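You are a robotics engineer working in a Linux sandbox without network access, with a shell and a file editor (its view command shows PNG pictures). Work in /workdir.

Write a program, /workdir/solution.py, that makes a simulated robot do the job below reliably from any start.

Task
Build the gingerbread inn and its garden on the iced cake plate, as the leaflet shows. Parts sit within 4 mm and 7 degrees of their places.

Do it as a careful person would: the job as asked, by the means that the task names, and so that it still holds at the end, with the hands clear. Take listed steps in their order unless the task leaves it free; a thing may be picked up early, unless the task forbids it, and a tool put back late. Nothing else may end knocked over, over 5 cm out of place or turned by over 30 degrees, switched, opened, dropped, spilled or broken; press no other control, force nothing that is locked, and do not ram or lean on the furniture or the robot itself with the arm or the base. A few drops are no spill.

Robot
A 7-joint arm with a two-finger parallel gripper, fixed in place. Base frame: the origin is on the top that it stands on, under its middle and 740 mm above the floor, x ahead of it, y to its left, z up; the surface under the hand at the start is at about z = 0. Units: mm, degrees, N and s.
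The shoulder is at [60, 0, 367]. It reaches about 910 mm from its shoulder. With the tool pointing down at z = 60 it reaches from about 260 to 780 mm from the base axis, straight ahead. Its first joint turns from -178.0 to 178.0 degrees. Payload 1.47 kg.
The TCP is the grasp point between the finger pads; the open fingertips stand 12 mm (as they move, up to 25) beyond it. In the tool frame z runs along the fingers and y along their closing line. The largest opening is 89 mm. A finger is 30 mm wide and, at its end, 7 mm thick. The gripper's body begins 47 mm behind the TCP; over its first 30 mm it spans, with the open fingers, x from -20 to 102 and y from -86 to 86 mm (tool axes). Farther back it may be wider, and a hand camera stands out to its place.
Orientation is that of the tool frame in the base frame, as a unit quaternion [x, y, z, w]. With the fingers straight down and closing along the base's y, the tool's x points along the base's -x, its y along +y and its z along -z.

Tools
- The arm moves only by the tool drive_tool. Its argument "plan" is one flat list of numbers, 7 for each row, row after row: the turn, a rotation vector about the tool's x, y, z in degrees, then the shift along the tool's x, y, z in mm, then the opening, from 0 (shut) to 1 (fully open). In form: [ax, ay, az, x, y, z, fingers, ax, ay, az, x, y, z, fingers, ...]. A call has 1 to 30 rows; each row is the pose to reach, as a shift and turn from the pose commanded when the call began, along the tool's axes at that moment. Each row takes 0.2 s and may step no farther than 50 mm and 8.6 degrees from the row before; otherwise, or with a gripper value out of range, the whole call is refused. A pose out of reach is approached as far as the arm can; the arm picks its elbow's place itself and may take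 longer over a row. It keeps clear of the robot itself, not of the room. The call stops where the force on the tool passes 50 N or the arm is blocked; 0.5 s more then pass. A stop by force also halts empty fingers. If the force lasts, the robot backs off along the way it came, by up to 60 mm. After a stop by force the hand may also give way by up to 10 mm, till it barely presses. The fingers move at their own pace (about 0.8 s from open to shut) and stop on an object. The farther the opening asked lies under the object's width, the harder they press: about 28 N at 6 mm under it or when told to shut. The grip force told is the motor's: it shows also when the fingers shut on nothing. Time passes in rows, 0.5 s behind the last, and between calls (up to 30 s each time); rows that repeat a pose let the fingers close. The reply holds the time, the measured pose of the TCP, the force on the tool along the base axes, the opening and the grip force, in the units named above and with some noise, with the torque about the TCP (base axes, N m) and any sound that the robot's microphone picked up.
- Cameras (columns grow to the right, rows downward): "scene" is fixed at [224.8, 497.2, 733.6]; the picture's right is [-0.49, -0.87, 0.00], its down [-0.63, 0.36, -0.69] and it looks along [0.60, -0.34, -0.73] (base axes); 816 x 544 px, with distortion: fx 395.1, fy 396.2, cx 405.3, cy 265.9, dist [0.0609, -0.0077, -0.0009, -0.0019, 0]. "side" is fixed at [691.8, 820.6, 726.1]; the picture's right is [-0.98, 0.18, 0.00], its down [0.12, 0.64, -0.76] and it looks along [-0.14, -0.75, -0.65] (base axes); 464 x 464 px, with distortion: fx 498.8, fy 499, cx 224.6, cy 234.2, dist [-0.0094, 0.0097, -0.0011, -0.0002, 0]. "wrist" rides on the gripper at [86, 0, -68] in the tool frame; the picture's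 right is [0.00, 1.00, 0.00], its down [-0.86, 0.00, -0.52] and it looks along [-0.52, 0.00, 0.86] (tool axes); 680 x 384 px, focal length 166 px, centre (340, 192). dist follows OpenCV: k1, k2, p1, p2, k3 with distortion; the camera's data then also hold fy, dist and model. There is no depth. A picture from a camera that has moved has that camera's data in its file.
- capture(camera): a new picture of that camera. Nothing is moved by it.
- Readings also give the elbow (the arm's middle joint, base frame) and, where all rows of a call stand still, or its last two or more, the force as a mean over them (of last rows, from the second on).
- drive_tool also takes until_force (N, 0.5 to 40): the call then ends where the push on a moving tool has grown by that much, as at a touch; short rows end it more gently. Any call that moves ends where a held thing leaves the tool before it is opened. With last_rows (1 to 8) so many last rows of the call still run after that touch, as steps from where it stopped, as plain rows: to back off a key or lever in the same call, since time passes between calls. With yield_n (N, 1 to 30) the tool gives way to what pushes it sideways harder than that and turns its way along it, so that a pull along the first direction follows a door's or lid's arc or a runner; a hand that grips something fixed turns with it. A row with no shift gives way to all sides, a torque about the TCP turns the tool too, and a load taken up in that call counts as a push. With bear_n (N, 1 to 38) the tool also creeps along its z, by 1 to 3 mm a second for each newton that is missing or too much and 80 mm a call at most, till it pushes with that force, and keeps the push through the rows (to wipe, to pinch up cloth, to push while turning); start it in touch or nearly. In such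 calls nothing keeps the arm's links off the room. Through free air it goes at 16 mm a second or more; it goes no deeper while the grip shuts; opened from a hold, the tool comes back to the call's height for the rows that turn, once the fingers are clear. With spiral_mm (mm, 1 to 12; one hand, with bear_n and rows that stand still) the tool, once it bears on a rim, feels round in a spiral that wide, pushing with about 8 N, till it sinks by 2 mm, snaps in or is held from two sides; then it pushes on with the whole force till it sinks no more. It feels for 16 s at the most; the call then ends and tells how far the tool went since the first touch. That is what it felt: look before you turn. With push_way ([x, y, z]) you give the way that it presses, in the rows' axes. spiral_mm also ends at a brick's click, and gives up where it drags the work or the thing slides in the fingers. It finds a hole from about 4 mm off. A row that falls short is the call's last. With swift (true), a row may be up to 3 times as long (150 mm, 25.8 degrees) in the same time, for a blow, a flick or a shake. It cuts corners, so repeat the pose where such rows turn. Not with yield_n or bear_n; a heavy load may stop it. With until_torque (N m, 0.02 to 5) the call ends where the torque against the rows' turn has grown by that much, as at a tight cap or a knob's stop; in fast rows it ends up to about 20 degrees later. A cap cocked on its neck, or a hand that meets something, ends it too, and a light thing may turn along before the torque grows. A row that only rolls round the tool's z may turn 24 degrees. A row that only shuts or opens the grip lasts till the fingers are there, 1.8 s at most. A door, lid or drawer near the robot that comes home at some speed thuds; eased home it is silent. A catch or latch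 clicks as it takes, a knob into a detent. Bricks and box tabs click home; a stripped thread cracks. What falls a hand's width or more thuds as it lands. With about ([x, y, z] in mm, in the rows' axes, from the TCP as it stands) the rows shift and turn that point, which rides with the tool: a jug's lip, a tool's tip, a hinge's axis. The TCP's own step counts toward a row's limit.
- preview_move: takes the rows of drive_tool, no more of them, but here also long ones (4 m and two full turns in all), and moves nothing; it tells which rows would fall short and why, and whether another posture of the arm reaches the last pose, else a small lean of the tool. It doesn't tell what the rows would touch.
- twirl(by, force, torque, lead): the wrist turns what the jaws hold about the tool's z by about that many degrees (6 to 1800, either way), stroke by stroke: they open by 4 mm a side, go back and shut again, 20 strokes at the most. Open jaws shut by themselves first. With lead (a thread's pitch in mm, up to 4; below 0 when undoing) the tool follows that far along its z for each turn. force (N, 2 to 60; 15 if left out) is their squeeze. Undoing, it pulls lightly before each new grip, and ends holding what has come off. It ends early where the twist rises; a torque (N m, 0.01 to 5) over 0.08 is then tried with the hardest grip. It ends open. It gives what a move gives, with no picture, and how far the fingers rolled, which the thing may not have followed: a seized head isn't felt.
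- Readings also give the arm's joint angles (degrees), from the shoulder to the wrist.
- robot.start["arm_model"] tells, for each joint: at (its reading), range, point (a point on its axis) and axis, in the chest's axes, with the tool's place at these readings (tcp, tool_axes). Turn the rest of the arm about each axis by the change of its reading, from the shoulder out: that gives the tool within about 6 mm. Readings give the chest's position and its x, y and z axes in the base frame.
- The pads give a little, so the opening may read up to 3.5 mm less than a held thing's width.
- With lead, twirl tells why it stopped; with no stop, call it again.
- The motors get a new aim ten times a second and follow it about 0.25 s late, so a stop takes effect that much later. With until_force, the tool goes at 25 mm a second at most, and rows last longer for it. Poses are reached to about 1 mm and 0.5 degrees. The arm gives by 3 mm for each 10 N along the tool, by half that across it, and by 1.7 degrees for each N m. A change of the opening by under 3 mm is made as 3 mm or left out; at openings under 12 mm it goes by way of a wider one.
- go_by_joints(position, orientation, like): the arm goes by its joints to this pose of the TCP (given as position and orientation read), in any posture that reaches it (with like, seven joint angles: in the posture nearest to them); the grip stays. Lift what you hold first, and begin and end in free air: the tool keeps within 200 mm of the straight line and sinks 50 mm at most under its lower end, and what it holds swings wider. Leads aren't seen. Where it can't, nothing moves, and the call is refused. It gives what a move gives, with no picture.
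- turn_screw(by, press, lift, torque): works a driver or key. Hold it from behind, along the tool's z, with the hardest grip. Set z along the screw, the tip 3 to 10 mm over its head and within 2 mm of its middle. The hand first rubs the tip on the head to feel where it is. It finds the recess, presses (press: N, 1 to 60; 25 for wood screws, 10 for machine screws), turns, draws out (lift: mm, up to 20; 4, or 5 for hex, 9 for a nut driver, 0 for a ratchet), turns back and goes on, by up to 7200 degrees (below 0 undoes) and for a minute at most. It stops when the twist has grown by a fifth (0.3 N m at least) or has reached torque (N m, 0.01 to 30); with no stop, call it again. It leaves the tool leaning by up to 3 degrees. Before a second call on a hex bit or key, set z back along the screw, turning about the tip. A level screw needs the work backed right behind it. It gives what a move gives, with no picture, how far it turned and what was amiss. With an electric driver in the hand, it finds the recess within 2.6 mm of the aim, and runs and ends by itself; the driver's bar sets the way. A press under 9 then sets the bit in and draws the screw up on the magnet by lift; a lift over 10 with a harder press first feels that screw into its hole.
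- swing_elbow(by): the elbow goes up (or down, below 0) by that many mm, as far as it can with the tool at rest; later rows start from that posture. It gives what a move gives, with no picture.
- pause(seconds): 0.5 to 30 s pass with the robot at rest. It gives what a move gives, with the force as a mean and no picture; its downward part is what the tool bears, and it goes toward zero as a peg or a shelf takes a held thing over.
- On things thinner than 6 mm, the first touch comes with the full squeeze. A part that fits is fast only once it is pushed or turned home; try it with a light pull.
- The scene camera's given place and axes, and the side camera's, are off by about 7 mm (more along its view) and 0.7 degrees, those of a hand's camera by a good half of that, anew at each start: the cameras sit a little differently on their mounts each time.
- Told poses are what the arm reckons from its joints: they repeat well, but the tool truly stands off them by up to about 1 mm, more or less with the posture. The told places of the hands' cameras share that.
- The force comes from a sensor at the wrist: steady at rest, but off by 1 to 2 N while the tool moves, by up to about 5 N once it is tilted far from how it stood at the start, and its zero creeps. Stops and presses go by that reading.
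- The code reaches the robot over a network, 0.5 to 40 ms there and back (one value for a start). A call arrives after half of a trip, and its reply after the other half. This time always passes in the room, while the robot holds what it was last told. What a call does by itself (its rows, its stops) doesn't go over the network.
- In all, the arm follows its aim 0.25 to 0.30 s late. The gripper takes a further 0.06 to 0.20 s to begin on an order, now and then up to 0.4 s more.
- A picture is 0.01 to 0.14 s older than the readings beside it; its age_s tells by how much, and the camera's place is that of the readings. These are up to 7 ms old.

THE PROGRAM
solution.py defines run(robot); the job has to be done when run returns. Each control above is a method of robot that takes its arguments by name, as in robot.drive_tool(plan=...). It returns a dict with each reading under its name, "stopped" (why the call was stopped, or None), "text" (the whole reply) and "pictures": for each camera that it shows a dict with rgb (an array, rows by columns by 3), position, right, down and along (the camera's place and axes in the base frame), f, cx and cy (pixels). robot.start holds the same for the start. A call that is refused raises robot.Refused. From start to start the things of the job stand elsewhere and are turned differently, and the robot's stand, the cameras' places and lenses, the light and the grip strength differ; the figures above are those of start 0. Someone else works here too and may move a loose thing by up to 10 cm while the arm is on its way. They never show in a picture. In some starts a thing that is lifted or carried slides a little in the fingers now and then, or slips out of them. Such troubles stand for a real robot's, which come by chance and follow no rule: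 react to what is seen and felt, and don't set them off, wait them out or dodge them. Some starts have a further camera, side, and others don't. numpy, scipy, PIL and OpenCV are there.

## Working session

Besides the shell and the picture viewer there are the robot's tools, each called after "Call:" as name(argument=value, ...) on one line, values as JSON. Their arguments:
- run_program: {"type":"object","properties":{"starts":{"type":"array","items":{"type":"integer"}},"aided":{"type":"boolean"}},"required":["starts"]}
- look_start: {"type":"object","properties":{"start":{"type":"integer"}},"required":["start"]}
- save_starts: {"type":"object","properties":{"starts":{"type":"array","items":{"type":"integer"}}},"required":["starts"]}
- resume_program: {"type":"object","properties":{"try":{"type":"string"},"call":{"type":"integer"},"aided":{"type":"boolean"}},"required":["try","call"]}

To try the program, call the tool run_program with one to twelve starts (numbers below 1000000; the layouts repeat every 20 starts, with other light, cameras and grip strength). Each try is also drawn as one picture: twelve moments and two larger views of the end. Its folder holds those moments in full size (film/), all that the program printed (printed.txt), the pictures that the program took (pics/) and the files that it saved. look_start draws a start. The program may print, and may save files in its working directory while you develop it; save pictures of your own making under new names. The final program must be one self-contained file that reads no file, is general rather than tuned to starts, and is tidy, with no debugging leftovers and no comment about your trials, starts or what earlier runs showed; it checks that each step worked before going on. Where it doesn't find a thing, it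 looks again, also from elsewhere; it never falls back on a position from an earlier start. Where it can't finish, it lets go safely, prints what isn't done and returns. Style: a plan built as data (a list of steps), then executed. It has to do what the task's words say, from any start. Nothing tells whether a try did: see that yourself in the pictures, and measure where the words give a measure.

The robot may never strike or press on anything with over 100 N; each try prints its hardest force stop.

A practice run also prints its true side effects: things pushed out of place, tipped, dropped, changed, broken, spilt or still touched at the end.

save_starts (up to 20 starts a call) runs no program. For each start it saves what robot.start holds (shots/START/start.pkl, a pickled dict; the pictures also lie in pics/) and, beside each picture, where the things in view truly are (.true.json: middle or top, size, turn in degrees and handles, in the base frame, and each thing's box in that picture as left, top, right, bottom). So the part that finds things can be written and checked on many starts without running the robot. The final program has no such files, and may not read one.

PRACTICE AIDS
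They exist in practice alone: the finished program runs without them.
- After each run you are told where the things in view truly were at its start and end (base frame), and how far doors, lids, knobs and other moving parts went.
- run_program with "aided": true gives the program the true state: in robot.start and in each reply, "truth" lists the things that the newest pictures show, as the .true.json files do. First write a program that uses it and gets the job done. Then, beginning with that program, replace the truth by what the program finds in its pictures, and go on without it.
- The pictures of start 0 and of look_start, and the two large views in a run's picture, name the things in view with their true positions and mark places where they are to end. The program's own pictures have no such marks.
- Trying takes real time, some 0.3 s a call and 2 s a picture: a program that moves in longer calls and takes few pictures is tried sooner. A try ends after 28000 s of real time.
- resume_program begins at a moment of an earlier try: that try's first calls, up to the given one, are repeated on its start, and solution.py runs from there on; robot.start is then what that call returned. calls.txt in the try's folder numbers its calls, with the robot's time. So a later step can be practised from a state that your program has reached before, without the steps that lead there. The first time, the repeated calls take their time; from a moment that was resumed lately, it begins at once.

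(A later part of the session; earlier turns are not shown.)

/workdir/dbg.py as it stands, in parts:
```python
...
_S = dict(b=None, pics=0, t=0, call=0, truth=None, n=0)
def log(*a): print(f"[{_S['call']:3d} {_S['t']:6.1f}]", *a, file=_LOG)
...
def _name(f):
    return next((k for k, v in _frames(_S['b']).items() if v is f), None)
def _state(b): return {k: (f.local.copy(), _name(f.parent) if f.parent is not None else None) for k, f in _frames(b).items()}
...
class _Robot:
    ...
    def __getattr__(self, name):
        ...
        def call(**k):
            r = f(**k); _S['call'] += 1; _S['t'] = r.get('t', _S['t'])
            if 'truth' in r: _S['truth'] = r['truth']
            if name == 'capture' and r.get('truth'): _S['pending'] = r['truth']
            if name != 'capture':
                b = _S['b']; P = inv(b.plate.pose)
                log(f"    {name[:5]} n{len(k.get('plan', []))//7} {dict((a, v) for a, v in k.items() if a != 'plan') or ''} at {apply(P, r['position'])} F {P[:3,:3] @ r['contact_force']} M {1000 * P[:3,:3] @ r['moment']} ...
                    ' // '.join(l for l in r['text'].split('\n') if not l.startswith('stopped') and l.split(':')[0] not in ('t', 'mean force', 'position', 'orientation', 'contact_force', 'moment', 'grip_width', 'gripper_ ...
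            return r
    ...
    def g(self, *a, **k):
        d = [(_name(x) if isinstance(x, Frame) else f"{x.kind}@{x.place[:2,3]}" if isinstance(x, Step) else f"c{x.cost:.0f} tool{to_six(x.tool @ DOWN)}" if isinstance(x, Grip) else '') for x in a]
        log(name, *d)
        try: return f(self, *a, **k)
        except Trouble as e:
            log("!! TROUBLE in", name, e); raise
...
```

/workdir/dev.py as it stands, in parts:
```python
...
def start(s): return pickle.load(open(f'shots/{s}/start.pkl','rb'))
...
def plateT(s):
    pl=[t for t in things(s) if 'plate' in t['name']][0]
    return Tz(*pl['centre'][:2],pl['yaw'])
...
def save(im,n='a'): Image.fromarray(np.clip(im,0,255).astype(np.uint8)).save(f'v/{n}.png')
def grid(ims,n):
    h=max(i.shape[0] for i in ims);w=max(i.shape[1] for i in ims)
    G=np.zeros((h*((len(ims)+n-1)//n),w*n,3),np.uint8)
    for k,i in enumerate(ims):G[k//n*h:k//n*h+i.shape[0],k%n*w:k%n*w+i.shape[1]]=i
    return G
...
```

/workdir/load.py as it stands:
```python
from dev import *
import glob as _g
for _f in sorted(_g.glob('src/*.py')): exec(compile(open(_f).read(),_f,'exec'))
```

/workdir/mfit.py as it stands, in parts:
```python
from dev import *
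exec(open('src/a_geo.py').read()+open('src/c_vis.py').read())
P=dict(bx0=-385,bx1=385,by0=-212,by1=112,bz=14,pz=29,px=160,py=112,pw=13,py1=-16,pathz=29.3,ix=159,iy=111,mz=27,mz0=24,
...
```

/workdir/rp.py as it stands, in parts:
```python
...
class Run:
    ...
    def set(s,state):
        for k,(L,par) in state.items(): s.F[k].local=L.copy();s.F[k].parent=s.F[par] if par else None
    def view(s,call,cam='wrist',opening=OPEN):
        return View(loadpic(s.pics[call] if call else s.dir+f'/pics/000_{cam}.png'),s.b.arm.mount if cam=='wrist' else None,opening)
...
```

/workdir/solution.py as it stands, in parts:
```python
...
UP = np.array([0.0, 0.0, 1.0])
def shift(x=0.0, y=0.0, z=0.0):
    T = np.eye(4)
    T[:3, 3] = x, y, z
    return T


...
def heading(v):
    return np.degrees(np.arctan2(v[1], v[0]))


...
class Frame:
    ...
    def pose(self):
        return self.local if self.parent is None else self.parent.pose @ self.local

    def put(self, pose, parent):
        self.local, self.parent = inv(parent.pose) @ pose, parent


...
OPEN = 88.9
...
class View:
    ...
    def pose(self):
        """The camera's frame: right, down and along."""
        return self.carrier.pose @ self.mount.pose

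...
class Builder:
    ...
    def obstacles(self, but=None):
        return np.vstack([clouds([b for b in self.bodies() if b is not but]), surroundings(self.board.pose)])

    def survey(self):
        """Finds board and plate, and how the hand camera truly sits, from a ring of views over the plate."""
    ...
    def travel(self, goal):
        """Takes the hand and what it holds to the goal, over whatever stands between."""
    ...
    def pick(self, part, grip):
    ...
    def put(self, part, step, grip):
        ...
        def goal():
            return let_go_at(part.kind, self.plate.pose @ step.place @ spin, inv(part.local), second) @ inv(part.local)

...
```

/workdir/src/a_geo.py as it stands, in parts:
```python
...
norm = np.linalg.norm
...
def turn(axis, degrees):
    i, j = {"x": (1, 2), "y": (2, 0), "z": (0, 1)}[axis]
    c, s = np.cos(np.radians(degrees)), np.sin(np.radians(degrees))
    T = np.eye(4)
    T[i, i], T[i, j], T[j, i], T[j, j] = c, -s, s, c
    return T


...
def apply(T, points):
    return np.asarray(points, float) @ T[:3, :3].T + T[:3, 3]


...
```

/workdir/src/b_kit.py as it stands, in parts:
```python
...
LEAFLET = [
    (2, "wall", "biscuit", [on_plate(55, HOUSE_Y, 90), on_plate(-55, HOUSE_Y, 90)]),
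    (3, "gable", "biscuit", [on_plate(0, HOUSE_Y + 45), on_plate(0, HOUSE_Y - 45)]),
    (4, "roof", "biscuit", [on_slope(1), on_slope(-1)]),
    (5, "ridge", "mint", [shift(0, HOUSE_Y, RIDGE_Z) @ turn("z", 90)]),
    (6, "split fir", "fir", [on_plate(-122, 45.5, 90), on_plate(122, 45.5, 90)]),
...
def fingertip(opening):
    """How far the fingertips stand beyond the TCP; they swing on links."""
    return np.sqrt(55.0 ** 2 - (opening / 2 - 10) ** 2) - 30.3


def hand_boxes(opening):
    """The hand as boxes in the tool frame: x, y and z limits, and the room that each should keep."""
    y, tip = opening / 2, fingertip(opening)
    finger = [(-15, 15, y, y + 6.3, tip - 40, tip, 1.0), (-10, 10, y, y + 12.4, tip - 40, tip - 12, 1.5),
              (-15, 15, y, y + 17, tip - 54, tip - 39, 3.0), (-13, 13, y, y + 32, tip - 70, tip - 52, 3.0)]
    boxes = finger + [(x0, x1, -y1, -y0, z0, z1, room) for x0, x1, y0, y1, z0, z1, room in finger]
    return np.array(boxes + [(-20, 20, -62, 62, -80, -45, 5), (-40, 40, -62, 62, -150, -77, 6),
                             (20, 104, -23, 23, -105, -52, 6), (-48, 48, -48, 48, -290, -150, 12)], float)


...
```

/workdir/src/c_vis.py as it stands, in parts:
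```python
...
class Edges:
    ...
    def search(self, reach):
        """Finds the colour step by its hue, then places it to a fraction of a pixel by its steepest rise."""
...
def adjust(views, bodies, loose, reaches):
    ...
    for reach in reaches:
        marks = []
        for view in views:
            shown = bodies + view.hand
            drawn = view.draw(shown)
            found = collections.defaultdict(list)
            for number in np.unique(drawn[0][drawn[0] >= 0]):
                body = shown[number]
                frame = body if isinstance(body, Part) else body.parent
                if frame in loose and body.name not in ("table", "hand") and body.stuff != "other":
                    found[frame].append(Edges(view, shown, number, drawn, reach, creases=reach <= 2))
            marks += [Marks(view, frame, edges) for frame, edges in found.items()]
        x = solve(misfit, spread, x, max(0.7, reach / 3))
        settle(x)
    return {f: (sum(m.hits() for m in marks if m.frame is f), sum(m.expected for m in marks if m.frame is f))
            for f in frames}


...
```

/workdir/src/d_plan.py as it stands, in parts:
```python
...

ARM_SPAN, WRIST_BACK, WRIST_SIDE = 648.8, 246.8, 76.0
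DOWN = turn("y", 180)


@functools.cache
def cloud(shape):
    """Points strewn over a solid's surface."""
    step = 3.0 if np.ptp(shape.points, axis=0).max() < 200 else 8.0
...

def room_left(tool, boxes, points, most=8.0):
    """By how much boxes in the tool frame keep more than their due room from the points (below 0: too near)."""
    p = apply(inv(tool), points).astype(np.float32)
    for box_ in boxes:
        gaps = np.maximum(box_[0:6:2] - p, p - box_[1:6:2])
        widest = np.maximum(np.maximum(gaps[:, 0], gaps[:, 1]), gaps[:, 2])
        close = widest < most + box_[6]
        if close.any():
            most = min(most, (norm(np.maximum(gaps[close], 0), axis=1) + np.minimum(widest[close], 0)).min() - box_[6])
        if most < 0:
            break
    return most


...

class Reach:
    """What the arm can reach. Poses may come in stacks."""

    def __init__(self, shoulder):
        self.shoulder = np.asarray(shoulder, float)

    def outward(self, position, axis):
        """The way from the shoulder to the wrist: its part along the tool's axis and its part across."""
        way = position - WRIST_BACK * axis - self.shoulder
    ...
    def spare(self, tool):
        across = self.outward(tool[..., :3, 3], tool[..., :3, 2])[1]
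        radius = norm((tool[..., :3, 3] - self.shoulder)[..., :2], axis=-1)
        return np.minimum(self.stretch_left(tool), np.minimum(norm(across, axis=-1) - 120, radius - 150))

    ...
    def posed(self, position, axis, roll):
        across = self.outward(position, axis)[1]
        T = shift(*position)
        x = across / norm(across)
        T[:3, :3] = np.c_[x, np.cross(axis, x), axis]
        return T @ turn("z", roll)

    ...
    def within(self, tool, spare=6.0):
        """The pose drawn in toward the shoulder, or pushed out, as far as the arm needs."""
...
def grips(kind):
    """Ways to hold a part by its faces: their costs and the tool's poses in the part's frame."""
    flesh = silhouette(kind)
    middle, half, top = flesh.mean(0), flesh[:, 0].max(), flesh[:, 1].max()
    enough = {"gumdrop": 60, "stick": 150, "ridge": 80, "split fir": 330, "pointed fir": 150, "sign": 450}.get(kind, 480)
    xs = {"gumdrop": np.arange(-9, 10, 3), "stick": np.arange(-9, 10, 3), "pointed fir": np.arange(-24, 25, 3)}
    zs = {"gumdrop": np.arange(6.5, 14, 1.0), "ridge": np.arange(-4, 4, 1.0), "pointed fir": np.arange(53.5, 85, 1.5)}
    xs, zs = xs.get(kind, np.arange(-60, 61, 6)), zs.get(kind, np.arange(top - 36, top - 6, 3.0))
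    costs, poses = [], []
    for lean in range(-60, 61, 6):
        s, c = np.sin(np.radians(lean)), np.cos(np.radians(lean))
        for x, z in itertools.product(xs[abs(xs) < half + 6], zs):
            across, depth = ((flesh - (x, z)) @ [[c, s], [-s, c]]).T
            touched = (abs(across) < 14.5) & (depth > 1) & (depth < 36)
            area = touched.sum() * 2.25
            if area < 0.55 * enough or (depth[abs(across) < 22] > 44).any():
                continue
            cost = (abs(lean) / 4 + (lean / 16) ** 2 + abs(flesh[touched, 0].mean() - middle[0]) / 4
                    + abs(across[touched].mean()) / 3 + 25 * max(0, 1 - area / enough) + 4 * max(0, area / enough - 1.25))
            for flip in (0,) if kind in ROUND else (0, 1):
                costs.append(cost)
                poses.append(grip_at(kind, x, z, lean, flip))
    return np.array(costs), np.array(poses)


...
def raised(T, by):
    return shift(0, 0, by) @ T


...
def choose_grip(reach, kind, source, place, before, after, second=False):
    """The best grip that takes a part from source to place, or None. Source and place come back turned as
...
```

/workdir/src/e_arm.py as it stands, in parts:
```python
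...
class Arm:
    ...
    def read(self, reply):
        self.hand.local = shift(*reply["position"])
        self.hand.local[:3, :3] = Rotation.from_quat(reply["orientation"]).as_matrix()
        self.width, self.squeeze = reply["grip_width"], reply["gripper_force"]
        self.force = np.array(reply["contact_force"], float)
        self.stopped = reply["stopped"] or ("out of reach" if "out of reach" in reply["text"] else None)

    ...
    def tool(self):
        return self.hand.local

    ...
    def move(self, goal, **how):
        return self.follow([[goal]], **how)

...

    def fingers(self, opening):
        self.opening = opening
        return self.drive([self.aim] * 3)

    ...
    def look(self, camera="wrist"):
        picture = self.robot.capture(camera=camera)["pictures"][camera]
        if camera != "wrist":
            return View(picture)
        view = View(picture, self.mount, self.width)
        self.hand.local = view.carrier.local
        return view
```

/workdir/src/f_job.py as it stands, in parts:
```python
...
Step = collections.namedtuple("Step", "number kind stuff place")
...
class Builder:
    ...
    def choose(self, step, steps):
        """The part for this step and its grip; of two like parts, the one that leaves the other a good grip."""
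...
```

```bash
cd /workdir && python3 - <<'E'
import re
def sub(f,a,b):
    s=open(f).read();assert a in s,(f,a);open(f,'w').write(s.replace(a,b,1))
sub('src/b_kit.py',"""(-15, 15, y, y + 17, tip - 54, tip - 39, 3.0), (-13, 13, y, y + 32, tip - 70, tip - 52, 3.0)]""",
"""(-15, 15, y, y + 17, tip - 54, tip - 39, 3.0), (-13, 13, y, y + 32, tip - 70, tip - 52, 3.0),
              (-13, 13, y, y + 45, tip - 75, tip - 57, 2.0)]""")
sub('src/d_plan.py',"""    enough = {"gumdrop": 60, "stick": 150, "ridge": 80, "split fir": 330, "pointed fir": 150, "sign": 450}.get(kind, 480)
""","""    least, enough = PAD_AREAS.get(kind, (300, 800))
""")
sub('src/d_plan.py',"area < 0.55 * enough","area < least")
sub('src/d_plan.py',"""DOWN = turn("y", 180)
""","""DOWN = turn("y", 180)

# How much of a part the pads must cover, and how much is enough, in square mm.
PAD_AREAS = {"gumdrop": (35, 70), "stick": (90, 200), "ridge": (45, 80), "split fir": (180, 400),
             "pointed fir": (85, 300), "sign": (250, 700), "fence": (260, 530)}
""")
sub('src/c_vis.py',"""                frame = body if isinstance(body, Part) else body.parent
""","""                alone = body in loose or (isinstance(body, Part) and body.local is not body.home)
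                frame = body if alone else body.parent
""")
E
cat > t.py <<'E'
from load import *
import time,sys
class FakeRobot:
    def __init__(s): s.start=start(0)
for s in map(int,sys.argv[1:]):
    b=Builder(FakeRobot());b.board.local=b.plate.local=plateT(s);reach=b.reach;out=[];t=time.time()
    plan=[Step(number, kind, stuff, place) for number, kind, stuff, places in LEAFLET for place in places]
    for n,st in enumerate(plan):
        try: p,g=b.choose(st,plan[n:])
        except Trouble:
            out.append(st.kind+' NONE!!');p=[p for p in b.parts if (p.kind,p.stuff)==(st.kind,st.stuff) and p.parent is b.board][0]
        else:
            G=g.tool;T=g.source@G;U=g.place@G;tip=apply(G,[0,0,fingertip(p.width)]);top=p.shape.points[:,2].max()
            out.append(f'{st.kind[:2]} c{g.cost:.0f} x{tip[0]:.0f} d{top-tip[2]:.0f} l{np.degrees(np.arcsin(-G[0,2])):.0f} s{min(reach.spare(T),reach.spare(U)):.0f}')
        p.local,p.parent=st.place,b.plate
    print('== start',s,f'{time.time()-t:.0f}s',' | '.join(out),flush=True)
E
export OMP_NUM_THREADS=1; (python3 t.py 0 5 16 > /tmp/a.txt &  python3 t.py 3 6 1 > /tmp/b.txt; wait); cat /tmp/a.txt /tmp/b.txt
```

```text
== start 0 190s wa c30 x0 d22 l42 s11 | wa c38 x-54 d28 l-24 s52 | ga c0 x0 d37 l0 s32 | ga c0 x0 d37 l-0 s56 | ro c6 x6 d34 l-18 s32 | ro c9 x0 d25 l-6 s28 | ri c2 x0 d8 l-0 s180 | sp c0 x0 d27 l0 s166 | sp c0 x0 d27 l0 s191 | po c17 x21 d38 l0 s149 | po c17 x21 d38 l-0 s140 | gu c2 x0 d14 l-0 s36 | gu c8 x-3 d14 l-12 s64 | gu c8 x-3 d14 l-12 s33 | gu c2 x0 d14 l-0 s67 | si c0 x0 d24 l0 s257 | fe c4 x0 d22 l0 s87 | fe c4 x0 d22 l-0 s192 | st c0 x0 d25 l-0 s121 | st c0 x0 d25 l-0 s140
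== start 5 112s wa c48 x-36 d28 l-42 s8 | wa c38 x48 d28 l30 s36 | ga c2 x0 d37 l6 s31 | ga c0 x0 d37 l0 s31 | ro c10 x-6 d28 l24 s25 | ro c13 x0 d22 l12 s24 | ri c2 x0 d8 l-0 s164 | sp c0 x0 d27 l0 s141 | sp c0 x0 d24 l0 s206 | po c17 x21 d38 l-0 s157 | po c17 x-21 d38 l0 s157 | gu c6 x0 d14 l-6 s27 | gu c8 x-3 d14 l-12 s40 | gu c15 x-3 d14 l-12 s19 | gu c2 x0 d14 l-0 s43 | si c0 x0 d24 l0 s236 | fe c4 x0 d22 l-0 s62 | fe c4 x0 d22 l-0 s169 | st c0 x0 d25 l-0 s99 | st c0 x0 d25 l-0 s119
== start 16 110s wa c50 x-42 d28 l-42 s9 | wa c38 x-48 d28 l-30 s34 | ga c2 x0 d37 l-6 s30 | ga c1 x0 d37 l0 s30 | ro c10 x6 d28 l-24 s23 | ro c14 x0 d22 l-12 s23 | ri c2 x0 d8 l-0 s161 | sp c0 x0 d27 l0 s139 | sp c0 x0 d24 l0 s209 | po c17 x-21 d38 l-0 s122 | po c17 x-21 d38 l0 s159 | gu c6 x0 d14 l-6 s25 | gu c8 x-3 d14 l-12 s38 | gu c16 x-3 d14 l-12 s17 | gu c2 x0 d14 l-0 s41 | si c0 x0 d24 l0 s234 | fe c4 x0 d22 l-0 s60 | fe c4 x0 d22 l-0 s167 | st c0 x0 d25 l-0 s97 | st c0 x0 d25 l-0 s117
== start 3 114s wa c0 x0 d34 l0 s207 | wa c12 x0 d16 l0 s227 | ga c0 x0 d37 l-0 s156 | ga c0 x0 d34 l-0 s104 | ro c0 x0 d31 l0 s193 | ro c4 x0 d25 l0 s160 | ri c10 x0 d9 l18 s29 | sp c0 x0 d24 l0 s146 | sp c0 x0 d24 l0 s59 | po c17 x-21 d38 l0 s176 | po c17 x-21 d38 l-0 s62 | gu c2 x0 d14 l-0 s169 | gu c8 x-3 d14 l-12 s148 | gu c8 x-3 d14 l-12 s165 | gu c2 x0 d14 l-0 s148 | si c2 x0 d27 l6 s40 | fe c4 x0 d22 l0 s74 | fe c4 x0 d22 l0 s106 | st c0 x0 d25 l-0 s98 | st c0 x0 d25 l-0 s65
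== start 6 98s wa c0 x0 d34 l0 s232 | wa c12 x0 d16 l0 s249 | ga c0 x0 d34 l-0 s102 | ga c0 x0 d37 l-0 s54 | ro c0 x0 d28 l-0 s134 | ro c4 x0 d25 l0 s96 | ri c19 x-6 d9 l30 s23 | sp c0 x0 d27 l0 s82 | sp c4 x6 d30 l-12 s32 | po c17 x-21 d38 l0 s119 | po c18 x-21 d38 l0 s23 | gu c2 x0 d14 l-0 s153 | gu c8 x-6 d14 l-6 s132 | gu c8 x-3 d14 l-12 s202 | gu c2 x0 d14 l-0 s153 | si c8 x0 d24 l18 s24 | fe c4 x0 d22 l-0 s26 | fe c4 x0 d22 l-0 s49 | st c0 x0 d25 l-0 s84 | st c0 x0 d25 l-0 s43
== start 1 103s wa c0 x0 d34 l0 s212 | wa c12 x0 d16 l0 s223 | ga c0 x0 d34 l0 s85 | ga c0 x0 d34 l-0 s45 | ro c0 x0 d28 l-0 s107 | ro c4 x0 d25 l0 s69 | ri c22 x0 d9 l36 s29 | sp c0 x0 d27 l0 s55 | sp c6 x-6 d27 l18 s27 | po c17 x21 d38 l-0 s89 | po c24 x0 d13 l12 s24 | gu c2 x0 d14 l-0 s140 | gu c8 x-6 d14 l-6 s118 | gu c8 x-3 d14 l-12 s203 | gu c2 x0 d14 l-0 s157 | si c12 x0 d27 l-24 s21 | fe c9 x-24 d22 l0 s28 | fe c4 x0 d22 l0 s26 | st c0 x0 d25 l-0 s80 | st c0 x0 d25 l-0 s36
```

```bash
cd /workdir && python3 - <<'E'
s=open('src/d_plan.py').read()
a=s.index('def room_left');b=s.index('class Reach')
s=s[:a]+'''def room_left(tool, boxes, points, most):
    """By how much boxes in the tool frame keep more than their due room from the points (below 0: too near)."""
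    p = tool[:3, :3].T.astype(np.float32) @ points - (tool[:3, 3] @ tool[:3, :3]).astype(np.float32)[:, None]
    low, high, due = boxes[:, 0:6:2, None], boxes[:, 1:6:2, None], boxes[:, 6]
    reach = (due + most)[:, None, None]
    outer = np.float32(low - reach), np.float32(high + reach)
    p = p.compress(((p > outer[0].min(0)) & (p < outer[1].max(0))).all(0), 1)
    which, close = np.nonzero(((p > outer[0]) & (p < outer[1])).all(1))
    gaps = np.maximum(low[which, :, 0] - p.T[close], p.T[close] - high[which, :, 0])
    return (norm(np.maximum(gaps, 0), axis=1) + np.minimum(gaps.max(1), 0) - due[which]).min(initial=most)


def nearby(points, tool, radius=330.0):
    """The points round a pose, as columns."""
    return np.ascontiguousarray(points[norm(points - tool[:3, 3], axis=1) < radius].T, np.float32)


'''+s[b:]
open('src/d_plan.py','w').write(s)
E
export OMP_NUM_THREADS=1; python3 -m cProfile -s tottime t.py 3 | head -12 | cut -c1-260
```

```text
== start 3 14s wa c0 x0 d34 l0 s207 | wa c12 x0 d16 l0 s227 | ga c0 x0 d37 l-0 s156 | ga c0 x0 d34 l-0 s104 | ro c0 x0 d31 l0 s193 | ro c4 x0 d25 l0 s160 | ri c10 x0 d9 l-18 s29 | sp c0 x0 d24 l0 s146 | sp c0 x0 d24 l0 s59 | po c17 x-21 d38 l0 s176 | po c17 x-
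         4149087 function calls (4130010 primitive calls) in 14.355 seconds

   Ordered by: internal time

   ncalls  tottime  percall  cumtime  percall filename:lineno(function)
    41727    4.862    0.000    9.589    0.000 d_plan.py:41(room_left)
    41925    2.120    0.000    2.120    0.000 {method 'nonzero' of 'numpy.ndarray' objects}
   409552    1.985    0.000    1.985    0.000 {method 'reduce' of 'numpy.ufunc' objects}
       10    1.068    0.107    2.485    0.249 d_plan.py:127(grips)
    41727    0.746    0.000    0.746    0.000 {method 'compress' of 'numpy.ndarray' objects}
    72015    0.294    0.000    0.418    0.000 a_geo.py:23(turn)
```

```bash
cd /workdir && python3 - <<'E'
def sub(f,a,b):
    s=open(f).read();assert a in s,(f,a);open(f,'w').write(s.replace(a,b,1))
sub('src/e_arm.py','''        self.force = np.array(reply["contact_force"], float)
''','''        self.joints = np.array(reply["joint angles"], float)
''')
sub('src/e_arm.py','''    def fingers(self, opening):''','''    def unwind(self, goal):
        """Goes to the goal by the joints, in the posture that leaves them the most play."""
        like = self.joints * (0, 0, 0, 1, 0, 1, 1)
        like[0] = heading(goal[:3, 3] - SHOULDER)
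        self.read(self.robot.go_by_joints(position=goal[:3, 3].tolist(), like=like.tolist(),
                                          orientation=Rotation.from_matrix(goal[:3, :3]).as_quat().tolist()))
        self.aim = self.tool

    def fingers(self, opening):''')
sub('src/d_plan.py','ARM_SPAN, WRIST','SHOULDER = np.array([60.0, 0.0, 367.0])\nARM_SPAN, WRIST')
sub('dbg.py',"J7 {r['joint angles'][6]}","J {np.rint(r['joint angles']).astype(int)}")
sub('dbg.py'," M {1000 * P[:3,:3] @ r['moment']}","")
E
cat > x5.py <<'E'

def run(robot):
    robot = _Robot(robot)
    b = Builder(robot); arm = b.arm
    rng = np.random.default_rng(int(abs(arm.tool[0, 3]) * 10))
    data = []
    try:
        log('J', arm.joints); arm.unwind(arm.tool)
        b.survey()
        names = ['gumdrop', 'fence', 'pointed fir', 'stick', 'wall', 'gumdrop', 'sign', 'ridge', 'split fir', 'gable', 'gumdrop', 'gumdrop']
        used = []
        for k, kind in enumerate(names):
            ps = [p for p in b.parts if p.kind == kind and p not in used]; part = ps[rng.integers(len(ps))]; used.append(part)
            try:
                pts = b.obstacles(part); grip = choose_grip(b.reach, kind, part.pose, part.pose, pts, pts)
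                b.pick(part, grip)
                h = rng.choice([0, 10, 25]); off = rng.normal(size=2) * (25 if kind == 'gumdrop' else 5)
                lean = rng.normal() * 6
                T = shift(*off, h) @ arm.aim @ turn('x', lean)
                arm.move(T)
                log('DROP', part.name, h + 30, off, lean)
            except Trouble: pass
            arm.fingers(part.width + 30)
            at = part.pose.copy(); b.held = None; part.put(at, b.board)
            arm.move(b.reach.within(raised(arm.aim, 50)), pace=10)
            calls = []; truths = []
            for roll in (-100, 0, 100):
                arm.opening = OPEN
                b.travel(b.reach.within(b.reach.posed(at[:3, 3] * (1, 1, 0) + (0, 0, 170), -UP, roll), 15))
                v = arm.look(); calls.append((v.call, 'wrist', v.opening)); truths += _S['truth'] or []
            v = arm.look('scene'); calls.append((v.call, 'scene', OPEN)); truths += _S['truth'] or []
            data.append(dict(part=_name(part), views=calls, state=_state(b), truth=truths)); pickle.dump(data, open('drops.pkl', 'wb'))
            part.local = shift(0, 0, -500)
    except Exception:
        log(traceback.format_exc()); print(traceback.format_exc()[-600:])
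    log("END"); pickle.dump(_state(b), open("end.pkl", "wb"))
E
cat src/*.py dbg.py x5.py > solution.py && python3 -m py_compile solution.py
```

```text
(no output)
```

Call:
run_program(starts=[15,16,17,18], aided=true)

```text
start 15: the program ran to its end; ended at 448 s after 237 calls; force stops 0; side effects: none; picture: runs/014_start15/film.png
truly, at the start (base frame, mm): iced cake plate middle [329.0, -397.0, 29.0], turned 2.0 degrees; gingerbread side wall middle [53.0, -520.0, 44.0], turned 2.0 degrees; gingerbread gable middle [47.0, -312.0, 77.0], turned 2.0 degrees; gingerbread roof middle [50.0, -416.0, 62.0], turned 2.0 degrees; split fir biscuit middle [553.0, -349.0, 52.0], turned 2.0 degrees; pointed fir biscuit middle [552.0, -297.0, 60.0], turned 2.0 degrees; gingerbread fence middle [565.0, -401.0, 32.0], turned 2.0 degrees; gingerbread side wall middle [54.0, -572.0, 44.0], turned 2.0 degrees; gingerbread gable middle [48.0, -364.0, 77.0], turned 2.0 degrees; gingerbread roof middle [51.0, -468.0, 62.0], turned 2.0 degrees; split fir biscuit middle [653.0, -346.0, 52.0], turned 2.0 degrees; pointed fir biscuit middle [652.0, -294.0, 60.0], turned 2.0 degrees; gingerbread fence middle [566.0, -453.0, 32.0], turned 2.0 degrees; gingerbread sign middle [665.0, -412.0, 45.0], turned 2.0 degrees; short peppermint stick middle [419.0, -564.0, 44.0], turned 2.0 degrees; short peppermint stick middle [474.0, -562.0, 44.0], turned 2.0 degrees
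truly, at the end (base frame, mm): iced cake plate middle [329.0, -397.0, 29.0], turned 2.0 degrees; gingerbread side wall middle [53.0, -520.0, 44.0], turned 2.0 degrees; gingerbread gable middle [46.0, -300.0, 76.0], turned 2.0 degrees; gingerbread roof middle [50.0, -416.0, 62.0], turned 2.0 degrees; split fir biscuit middle [554.0, -356.0, 52.0], turned 2.0 degrees; pointed fir biscuit middle [553.0, -327.0, 54.0], turned 2.0 degrees; gingerbread fence middle [567.0, -400.0, 32.0], turned 1.0 degrees; gingerbread side wall middle [68.0, -628.0, 14.0], turned 1.0 degrees; gingerbread gable middle [61.0, -353.0, 55.0], turned 2.0 degrees; gingerbread roof middle [51.0, -468.0, 62.0], turned 2.0 degrees; split fir biscuit middle [653.0, -346.0, 52.0], turned 2.0 degrees; pointed fir biscuit middle [652.0, -294.0, 60.0], turned 2.0 degrees; gingerbread fence middle [566.0, -453.0, 32.0], turned 2.0 degrees; gingerbread sign middle [664.0, -412.0, 45.0], turned 2.0 degrees; short peppermint stick middle [419.0, -564.0, 44.0], turned 2.0 degrees; short peppermint stick middle [474.0, -562.0, 44.0], turned -6.0 degrees

start 16: the program ran to its end; ended at 437 s after 236 calls; force stops 0; side effects: none; picture: runs/014_start16/film.png
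truly, at the start (base frame, mm): iced cake plate middle [579.0, 95.0, 29.0], turned 141.0 degrees; gingerbread side wall middle [869.0, 7.0, 44.0], turned 141.0 degrees; gingerbread gable middle [738.0, -154.0, 77.0], turned 141.0 degrees; gingerbread roof middle [804.0, -73.0, 62.0], turned 141.0 degrees; split fir biscuit middle [379.0, 205.0, 52.0], turned 141.0 degrees; pointed fir biscuit middle [346.0, 164.0, 60.0], turned 141.0 degrees; gingerbread fence middle [404.0, 251.0, 32.0], turned 141.0 degrees; gingerbread side wall middle [902.0, 48.0, 44.0], turned 141.0 degrees; gingerbread gable middle [771.0, -114.0, 77.0], turned 141.0 degrees; gingerbread roof middle [837.0, -33.0, 62.0], turned 141.0 degrees; split fir biscuit middle [301.0, 268.0, 52.0], turned 141.0 degrees; pointed fir biscuit middle [268.0, 227.0, 60.0], turned 141.0 degrees; gingerbread fence middle [437.0, 292.0, 32.0], turned 141.0 degrees; gingerbread sign middle [335.0, 325.0, 45.0], turned 141.0 degrees; short peppermint stick middle [621.0, 280.0, 44.0], turned 141.0 degrees; short peppermint stick middle [578.0, 315.0, 44.0], turned 141.0 degrees
truly, at the end (base frame, mm): iced cake plate middle [579.0, 95.0, 29.0], turned 141.0 degrees; gingerbread side wall middle [869.0, 7.0, 44.0], turned 141.0 degrees; gingerbread gable middle [704.0, -213.0, 48.0], turned 141.0 degrees; gingerbread roof middle [804.0, -73.0, 62.0], turned 141.0 degrees; split fir biscuit middle [384.0, 209.0, 52.0], turned 141.0 degrees; pointed fir biscuit middle [367.0, 184.0, 55.0], turned 141.0 degrees; gingerbread fence middle [388.0, 236.0, 25.0], turned 141.0 degrees; gingerbread side wall middle [898.0, 58.0, 44.0], turned 141.0 degrees; gingerbread gable middle [771.0, -114.0, 77.0], turned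 141.0 degrees; gingerbread roof middle [837.0, -33.0, 62.0], turned 141.0 degrees; split fir biscuit middle [301.0, 268.0, 52.0], turned 141.0 degrees; pointed fir biscuit middle [268.0, 227.0, 60.0], turned 141.0 degrees; gingerbread fence middle [437.0, 292.0, 32.0], turned 141.0 degrees; gingerbread sign middle [337.0, 324.0, 45.0], turned 140.0 degrees; short peppermint stick middle [612.0, 238.0, 27.0], turned 159.0 degrees; short peppermint stick middle [578.0, 315.0, 44.0], turned 141.0 degrees

start 17: the program ran to its end; ended at 432 s after 221 calls; force stops 0; side effects: ginger post0 on the floor; picture: runs/014_start17/film.png
truly, at the start (base frame, mm): iced cake plate middle [388.0, 348.0, 29.0], turned 87.0 degrees; gingerbread side wall middle [487.0, 62.0, 44.0], turned 87.0 degrees; gingerbread gable middle [280.0, 74.0, 77.0], turned 87.0 degrees; gingerbread roof middle [383.0, 68.0, 62.0], turned 87.0 degrees; split fir biscuit middle [360.0, 575.0, 52.0], turned 87.0 degrees; pointed fir biscuit middle [308.0, 578.0, 60.0], turned 87.0 degrees; gingerbread fence middle [412.0, 582.0, 32.0], turned 87.0 degrees; gingerbread side wall middle [539.0, 59.0, 44.0], turned 87.0 degrees; gingerbread gable middle [332.0, 71.0, 77.0], turned 87.0 degrees; gingerbread roof middle [435.0, 65.0, 62.0], turned 87.0 degrees; split fir biscuit middle [365.0, 675.0, 52.0], turned 87.0 degrees; pointed fir biscuit middle [313.0, 678.0, 60.0], turned 87.0 degrees; gingerbread fence middle [464.0, 579.0, 32.0], turned 87.0 degrees; gingerbread sign middle [432.0, 681.0, 45.0], turned 87.0 degrees; short peppermint stick middle [563.0, 424.0, 44.0], turned 87.0 degrees; short peppermint stick middle [566.0, 479.0, 44.0], turned 87.0 degrees
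truly, at the end (base frame, mm): iced cake plate middle [388.0, 348.0, 29.0], turned 87.0 degrees; gingerbread side wall middle [522.0, 66.0, 40.0], turned 87.0 degrees; gingerbread gable middle [312.0, 74.0, 73.0], turned 87.0 degrees; gingerbread roof middle [383.0, 68.0, 62.0], turned 87.0 degrees; split fir biscuit middle [366.0, 574.0, 52.0], turned 87.0 degrees; pointed fir biscuit middle [336.0, 572.0, 55.0], turned 87.0 degrees; gingerbread fence middle [412.0, 582.0, 32.0], turned 87.0 degrees; gingerbread side wall middle [544.0, 59.0, 44.0], turned 87.0 degrees; gingerbread gable middle [343.0, 70.0, 76.0], turned 87.0 degrees; gingerbread roof middle [435.0, 65.0, 62.0], turned 87.0 degrees; split fir biscuit middle [358.0, 676.0, 52.0], turned 87.0 degrees; pointed fir biscuit middle [313.0, 678.0, 60.0], turned 87.0 degrees; gingerbread fence middle [485.0, 575.0, 25.0], turned 87.0 degrees; gingerbread sign middle [392.0, 667.0, 35.0], turned 91.0 degrees; short peppermint stick middle [873.0, 684.0, -735.0], turned -21.0 degrees; short peppermint stick middle [566.0, 479.0, 44.0], turned 87.0 degrees

start 18: the program ran to its end; ended at 445 s after 235 calls; force stops 0; side effects: ginger post0 on the floor; picture: runs/014_start18/film.png
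truly, at the start (base frame, mm): iced cake plate middle [412.0, -360.0, 29.0], turned 1.0 degrees; gingerbread side wall middle [135.0, -482.0, 44.0], turned 1.0 degrees; gingerbread gable middle [130.0, -274.0, 77.0], turned 1.0 degrees; gingerbread roof middle [133.0, -378.0, 62.0], turned 1.0 degrees; split fir biscuit middle [636.0, -313.0, 52.0], turned 1.0 degrees; pointed fir biscuit middle [635.0, -261.0, 60.0], turned 1.0 degrees; gingerbread fence middle [648.0, -365.0, 32.0], turned 1.0 degrees; gingerbread side wall middle [137.0, -534.0, 44.0], turned 1.0 degrees; gingerbread gable middle [131.0, -326.0, 77.0], turned 1.0 degrees; gingerbread roof middle [134.0, -430.0, 62.0], turned 1.0 degrees; split fir biscuit middle [736.0, -310.0, 52.0], turned 1.0 degrees; pointed fir biscuit middle [735.0, -258.0, 60.0], turned 1.0 degrees; gingerbread fence middle [649.0, -417.0, 32.0], turned 1.0 degrees; gingerbread sign middle [748.0, -376.0, 45.0], turned 1.0 degrees; short peppermint stick middle [502.0, -528.0, 44.0], turned 1.0 degrees; short peppermint stick middle [557.0, -526.0, 44.0], turned 1.0 degrees
truly, at the end (base frame, mm): iced cake plate middle [412.0, -360.0, 29.0], turned 1.0 degrees; gingerbread side wall middle [135.0, -482.0, 44.0], turned 1.0 degrees; gingerbread gable middle [139.0, -306.0, 73.0], turned 1.0 degrees; gingerbread roof middle [133.0, -378.0, 62.0], turned 1.0 degrees; split fir biscuit middle [636.0, -313.0, 52.0], turned 1.0 degrees; pointed fir biscuit middle [635.0, -261.0, 60.0], turned 1.0 degrees; gingerbread fence middle [644.0, -385.0, 32.0], turned 0.0 degrees; gingerbread side wall middle [137.0, -534.0, 44.0], turned 1.0 degrees; gingerbread gable middle [132.0, -338.0, 76.0], turned 1.0 degrees; gingerbread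 roof middle [134.0, -430.0, 62.0], turned 1.0 degrees; split fir biscuit middle [736.0, -304.0, 52.0], turned 1.0 degrees; pointed fir biscuit middle [744.0, -214.0, 19.0], turned 1.0 degrees; gingerbread fence middle [649.0, -417.0, 32.0], turned 1.0 degrees; gingerbread sign middle [746.0, -337.0, 33.0], turned 1.0 degrees; short peppermint stick middle [933.0, -1101.0, -736.0], turned -130.0 degrees; short peppermint stick middle [557.0, -526.0, 44.0], turned 1.0 degrees
```

```bash
cd /workdir; for s in 15 16 17 18; do head -4 runs/014_start$s/log.txt | cut -c1-260; grep "fit[012] " runs/014_start$s/log.txt | cut -c1-200;  grep -h "TROUBLE\|Error" runs/014_start$s/log.txt; done; python3 - <<'E'
import re,glob,numpy as np
for d in sorted(glob.glob('runs/014*')):
    J=np.array([m.split() for m in re.findall(r' J \[(.*?)\]',open(d+'/log.txt').read())],float)
    print(d,J.min(0),J.max(0))
E
```

```text
[  0    0.0] J [-80.3 -19.3   4.9 138.7   1.9  60.5 103.5]
[  1    0.9]     go_by n0 {'position': [154.2, -353.2, 313.0], 'like': [-75.06656351617805, -0.0, 0.0, 138.7, 0.0, 60.5, 103.5], 'orientation': [0.00199999500001875, 0.9999975000093749, 0.0, 0.000999997500009375]} at [ 154.1 -353.2  312.9] F [0.  0.1 0.1] w 88
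[  1    0.9] survey
[  2    6.9]     drive n25  at [ -0.1 -30.2 259.9] F [-0.1  0.2  0.1] w 88.8 g 0.1 J [-61  12   3 114  -1  55   1]  
[  3    6.9]   fit0 board [-0.  -0.   1.6  1.3  4.5  0. ] (464, 876) | plate [-0.  -0.   1.2  4.1  4.6  0. ] (115, 192) 0.2s
[ 13   28.4]   fit1 plate [ 0.   0.   0.4 -9.  -2.   0.1] (1310, 1427) | mount [ 0.2  0.1 -0.2  6.8 -1.5  7.2]  | view [ 0.   0.  -0.   0.1 -0.2  0.1]  | view [-0.   0.   0.   0.1  0.1  0.1]  | view [
[ 13   28.4]   fit2 board [ 0.   0.   0.  -6.2 -2.2 -0. ] (2519, 3605) 0.9s
[171  321.6] !! TROUBLE in pick the part isn't where it was
[  0    0.0] J [  90.6  -36.2  -67.3  129.5  -35.4   70.1 -138.5]
[  1    1.9]     go_by n0 {'position': [454.6, 88.6, 312.6], 'like': [12.654813350562241, -0.0, -0.0, 129.5, -0.0, 70.1, -138.5], 'orientation': [0.0, 0.9999990000015, 0.0009999990000015002, 0.0009999990000015002]} at [454.6  88.9 312.1] F [ 0.1  0.1 -0.3] w 8
[  1    1.9] survey
[  2    8.8]     drive n30  at [ -0.3 -30.6 260.5] F [ 0.1 -0.   0. ] w 88.8 g 0.0 J [ 36  21 -25 103  11  58  -7]  
[  4    9.5]   fit0 board [ 0.   0.  -1.1  0.4  8.3 -0. ] (340, 620) | plate [ 0.  -0.  -1.5  2.5  7.5 -0. ] (127, 190) 0.2s
[ 14   30.9]   fit1 plate [-0.   0.   0.6 -7.8 -1.4 -0. ] (1305, 1370) | mount [-0.1  0.5 -0.2  1.3 -1.8 -8. ]  | view [ 0.  -0.  -0.  -0.2  0.1  0.1]  | view [ 0.   0.  -0.   0.2 -0.1  0.2]  | view [
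[ 14   30.9]   fit2 board [ 0.   0.   0.2 -5.8 -2.5  0. ] (2460, 3414) 0.9s
[173  320.8] !! TROUBLE in pick the part isn't where it was
[  0    0.0] J [  89.6  -34.4  -68.5  131.   -34.6   67.3 -140. ]
[  1    1.9]     go_by n0 {'position': [454.9, 84.3, 299.4], 'like': [12.050161218542423, -0.0, -0.0, 131.0, -0.0, 67.3, -140.0], 'orientation': [0.0, 0.999999500000375, 0.000999999500000375, 0.0]} at [454.9  84.4 299.5] F [0.  0.1 0.1] w 88.8 g 0.0 J [  33  -
[  1    1.9] survey
[  2    8.2]     drive n27  at [ -0.1 -29.7 259.6] F [0.1 0.2 0.1] w 88.8 g 0.0 J [ 44  10   0 116   0  54   0]  
[  3    8.2]   fit0 board [ 0.   0.  -0.1 -2.4 -3.2  0. ] (590, 698) | plate [-0.   0.  -0.  -2.6 -2.8  0. ] (195, 196) 0.2s
[ 13   30.1]   fit1 plate [ 0.  -0.  -0.5  0.8  1.8  0. ] (1277, 1388) | mount [-0.  -0.4  0.3  0.1 -0.1  1.3]  | view [-0.  -0.  -0.  -0.1 -0.1 -0.1]  | view [ 0.   0.  -0.  -0.1  0.   0. ]  | view [
[ 13   30.1]   fit2 board [ 0.   0.  -0.4  0.6  1.7  0. ] (2763, 3496) 0.9s
[115  218.4] !! TROUBLE in pick the fingers met something (stopped in row 4: the force on the tool changed by as much as was asked; the commanded pose now lies on the row's line, as far along as the tool got)
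[163  315.8] !! TROUBLE in pick the part isn't where it was
[211  408.9] !! TROUBLE in pick the part isn't where it was
[  0    0.0] J [-52.1 -15.   27.5 125.5   7.5  68.1 151.7]
[  1    1.1]     go_by n0 {'position': [437.3, -151.3, 358.8], 'like': [-21.851138577640068, -0.0, 0.0, 125.5, 0.0, 68.1, 151.7], 'orientation': [-0.000999999500000375, 0.999999500000375, 0.0, 0.0]} at [ 437.2 -151.4  358.8] F [-0.3  0.1 -0.1] w 88.7 g 0.1 J [
[  1    1.1] survey
[  2    7.2]     drive n26  at [  0.8 -30.1 259.9] F [-0.2  0.1 -0.1] w 88.7 g 0.1 J [-48  16   1 108   0  56   0]  
[  3    7.2]   fit0 board [ 0.  -0.   1.2 -3.9  7.7 -0. ] (629, 805) | plate [ 0.  -0.   1.2 -4.3  7.9 -0. ] (184, 187) 0.2s
[ 13   28.7]   fit1 plate [ 0.  -0.  -0.1 -1.  -3.4 -0. ] (1316, 1376) | mount [-0.1  0.1  0.3  1.1 -1.4 -1.5]  | view [-0.  -0.  -0.   0.1  0.4 -0.3]  | view [ 0.  -0.  -0.  -0.2 -0.1 -0. ]  | view [
[ 13   28.7]   fit2 board [ 0.   0.  -0.1 -1.3 -3.8  0. ] (2727, 3579) 0.9s
[158  293.7] !! TROUBLE in pick the fingers didn't close on the part
[169  318.2] !! TROUBLE in pick the part isn't where it was
runs/014_start15 [-103.   -19.3  -36.    47.   -42.    21.  -112. ] [-23.  84.  51. 158.  27.  74. 108.]
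runs/014_start16 [-174.   -82.   -67.3   40.   -42.    16.  -163. ] [ 90.6  81.  142.  158.   63.   88.  109. ]
runs/014_start17 [ -40.   -42.   -68.5   47.   -62.    19.  -164. ] [ 89.6  85.   75.  177.   37.   77.  137. ]
runs/014_start18 [-100.  -28.  -44.   45.  -37.   21. -113.] [-16.  84.  44. 167.  28.  76. 155.]
```

```bash
cd /workdir && python3 - <<'E'
import re,glob,numpy as np
last=None
for l in open('runs/014_start16/log.txt'):
    m=re.search(r' at (\[.*?\]).* J \[(.*?)\](.*)',l)
    if m:
        J=np.array(m[2].split(),int)
        if last is None or abs(J[:3]-last[:3]).max()>35 or m[3].strip(): print(l[:12],m[1],J,m[3][:150]);last=J
E
```

```text
[  1    1.9] [454.6  88.9 312.1] [  35  -12  -21  132   -5   60 -163]   
[  5   15.3] [  0.1 -29.6 150.6] [  16   28   -4  110    3   42 -122]   
[ 11   26.9] [  0.  -30.1 150. ] [ 49  48 -42  88  19  70  48]   
[ 26   56.8] [ -84.7 -160.   170.3] [  15   61   -4   49    4   70 -101]   
[ 33   74.7] [203.9 -33.3 127.5] [ 37  18  -4 132   2  30 -72]   
[ 85  155.1] [  78.7 -169.6  114.1] [25 54  4 71 -8 65 70]   
[125  233.1] [  60.4 -154.   170.1] [ -6  48  41  86 -34  60 -81]   
[130  243.8] [  60.8 -153.8  170.1] [ 20  40   5  87  -4  53 102]   
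[144  268.1] [332.6 -28.2 169.7] [  5  11  44 136 -12  37 -91]   
[171  319.2] [226.6  37.4 140. ] [-33  12  63 146 -22  30 -88]   
[178  332.6] [225.7  41.7 169.8] [-56 -29  91 144  44  44 -32]   
[183  342.7] [-274.2   94.2  188.6] [-168  -65  129   56   46   76    9]   
[234  437.1] [ -36.5 -158.6  170.2] [-132  -69  117   63   58   77   77]   
```

```bash
cd /workdir && cat > dr.py <<'E'
from rp import *
def drops(names=('014_start15','014_start16','014_start17','014_start18')):
    for n in names:
        R=Run(n)
        for k,d in enumerate(pickle.load(open(R.dir+'/drops.pkl','rb'))):
            yield n,k,R,d
def load(R,d):
    R.set(d['state']);return [R.view(*v) for v in d['views']],R.F[d['part']]
if __name__=='__main__':
    ims=[]
    for n,k,R,d in drops():
        if k in map(int,sys.argv[1:]):
            V,p=load(R,d);ims+= [v.rgb[:330,60:620] for v in V[:3]]
    save(grid(ims,3))
E
export OMP_NUM_THREADS=1; python3 dr.py 1
```

```text
(no output)
```

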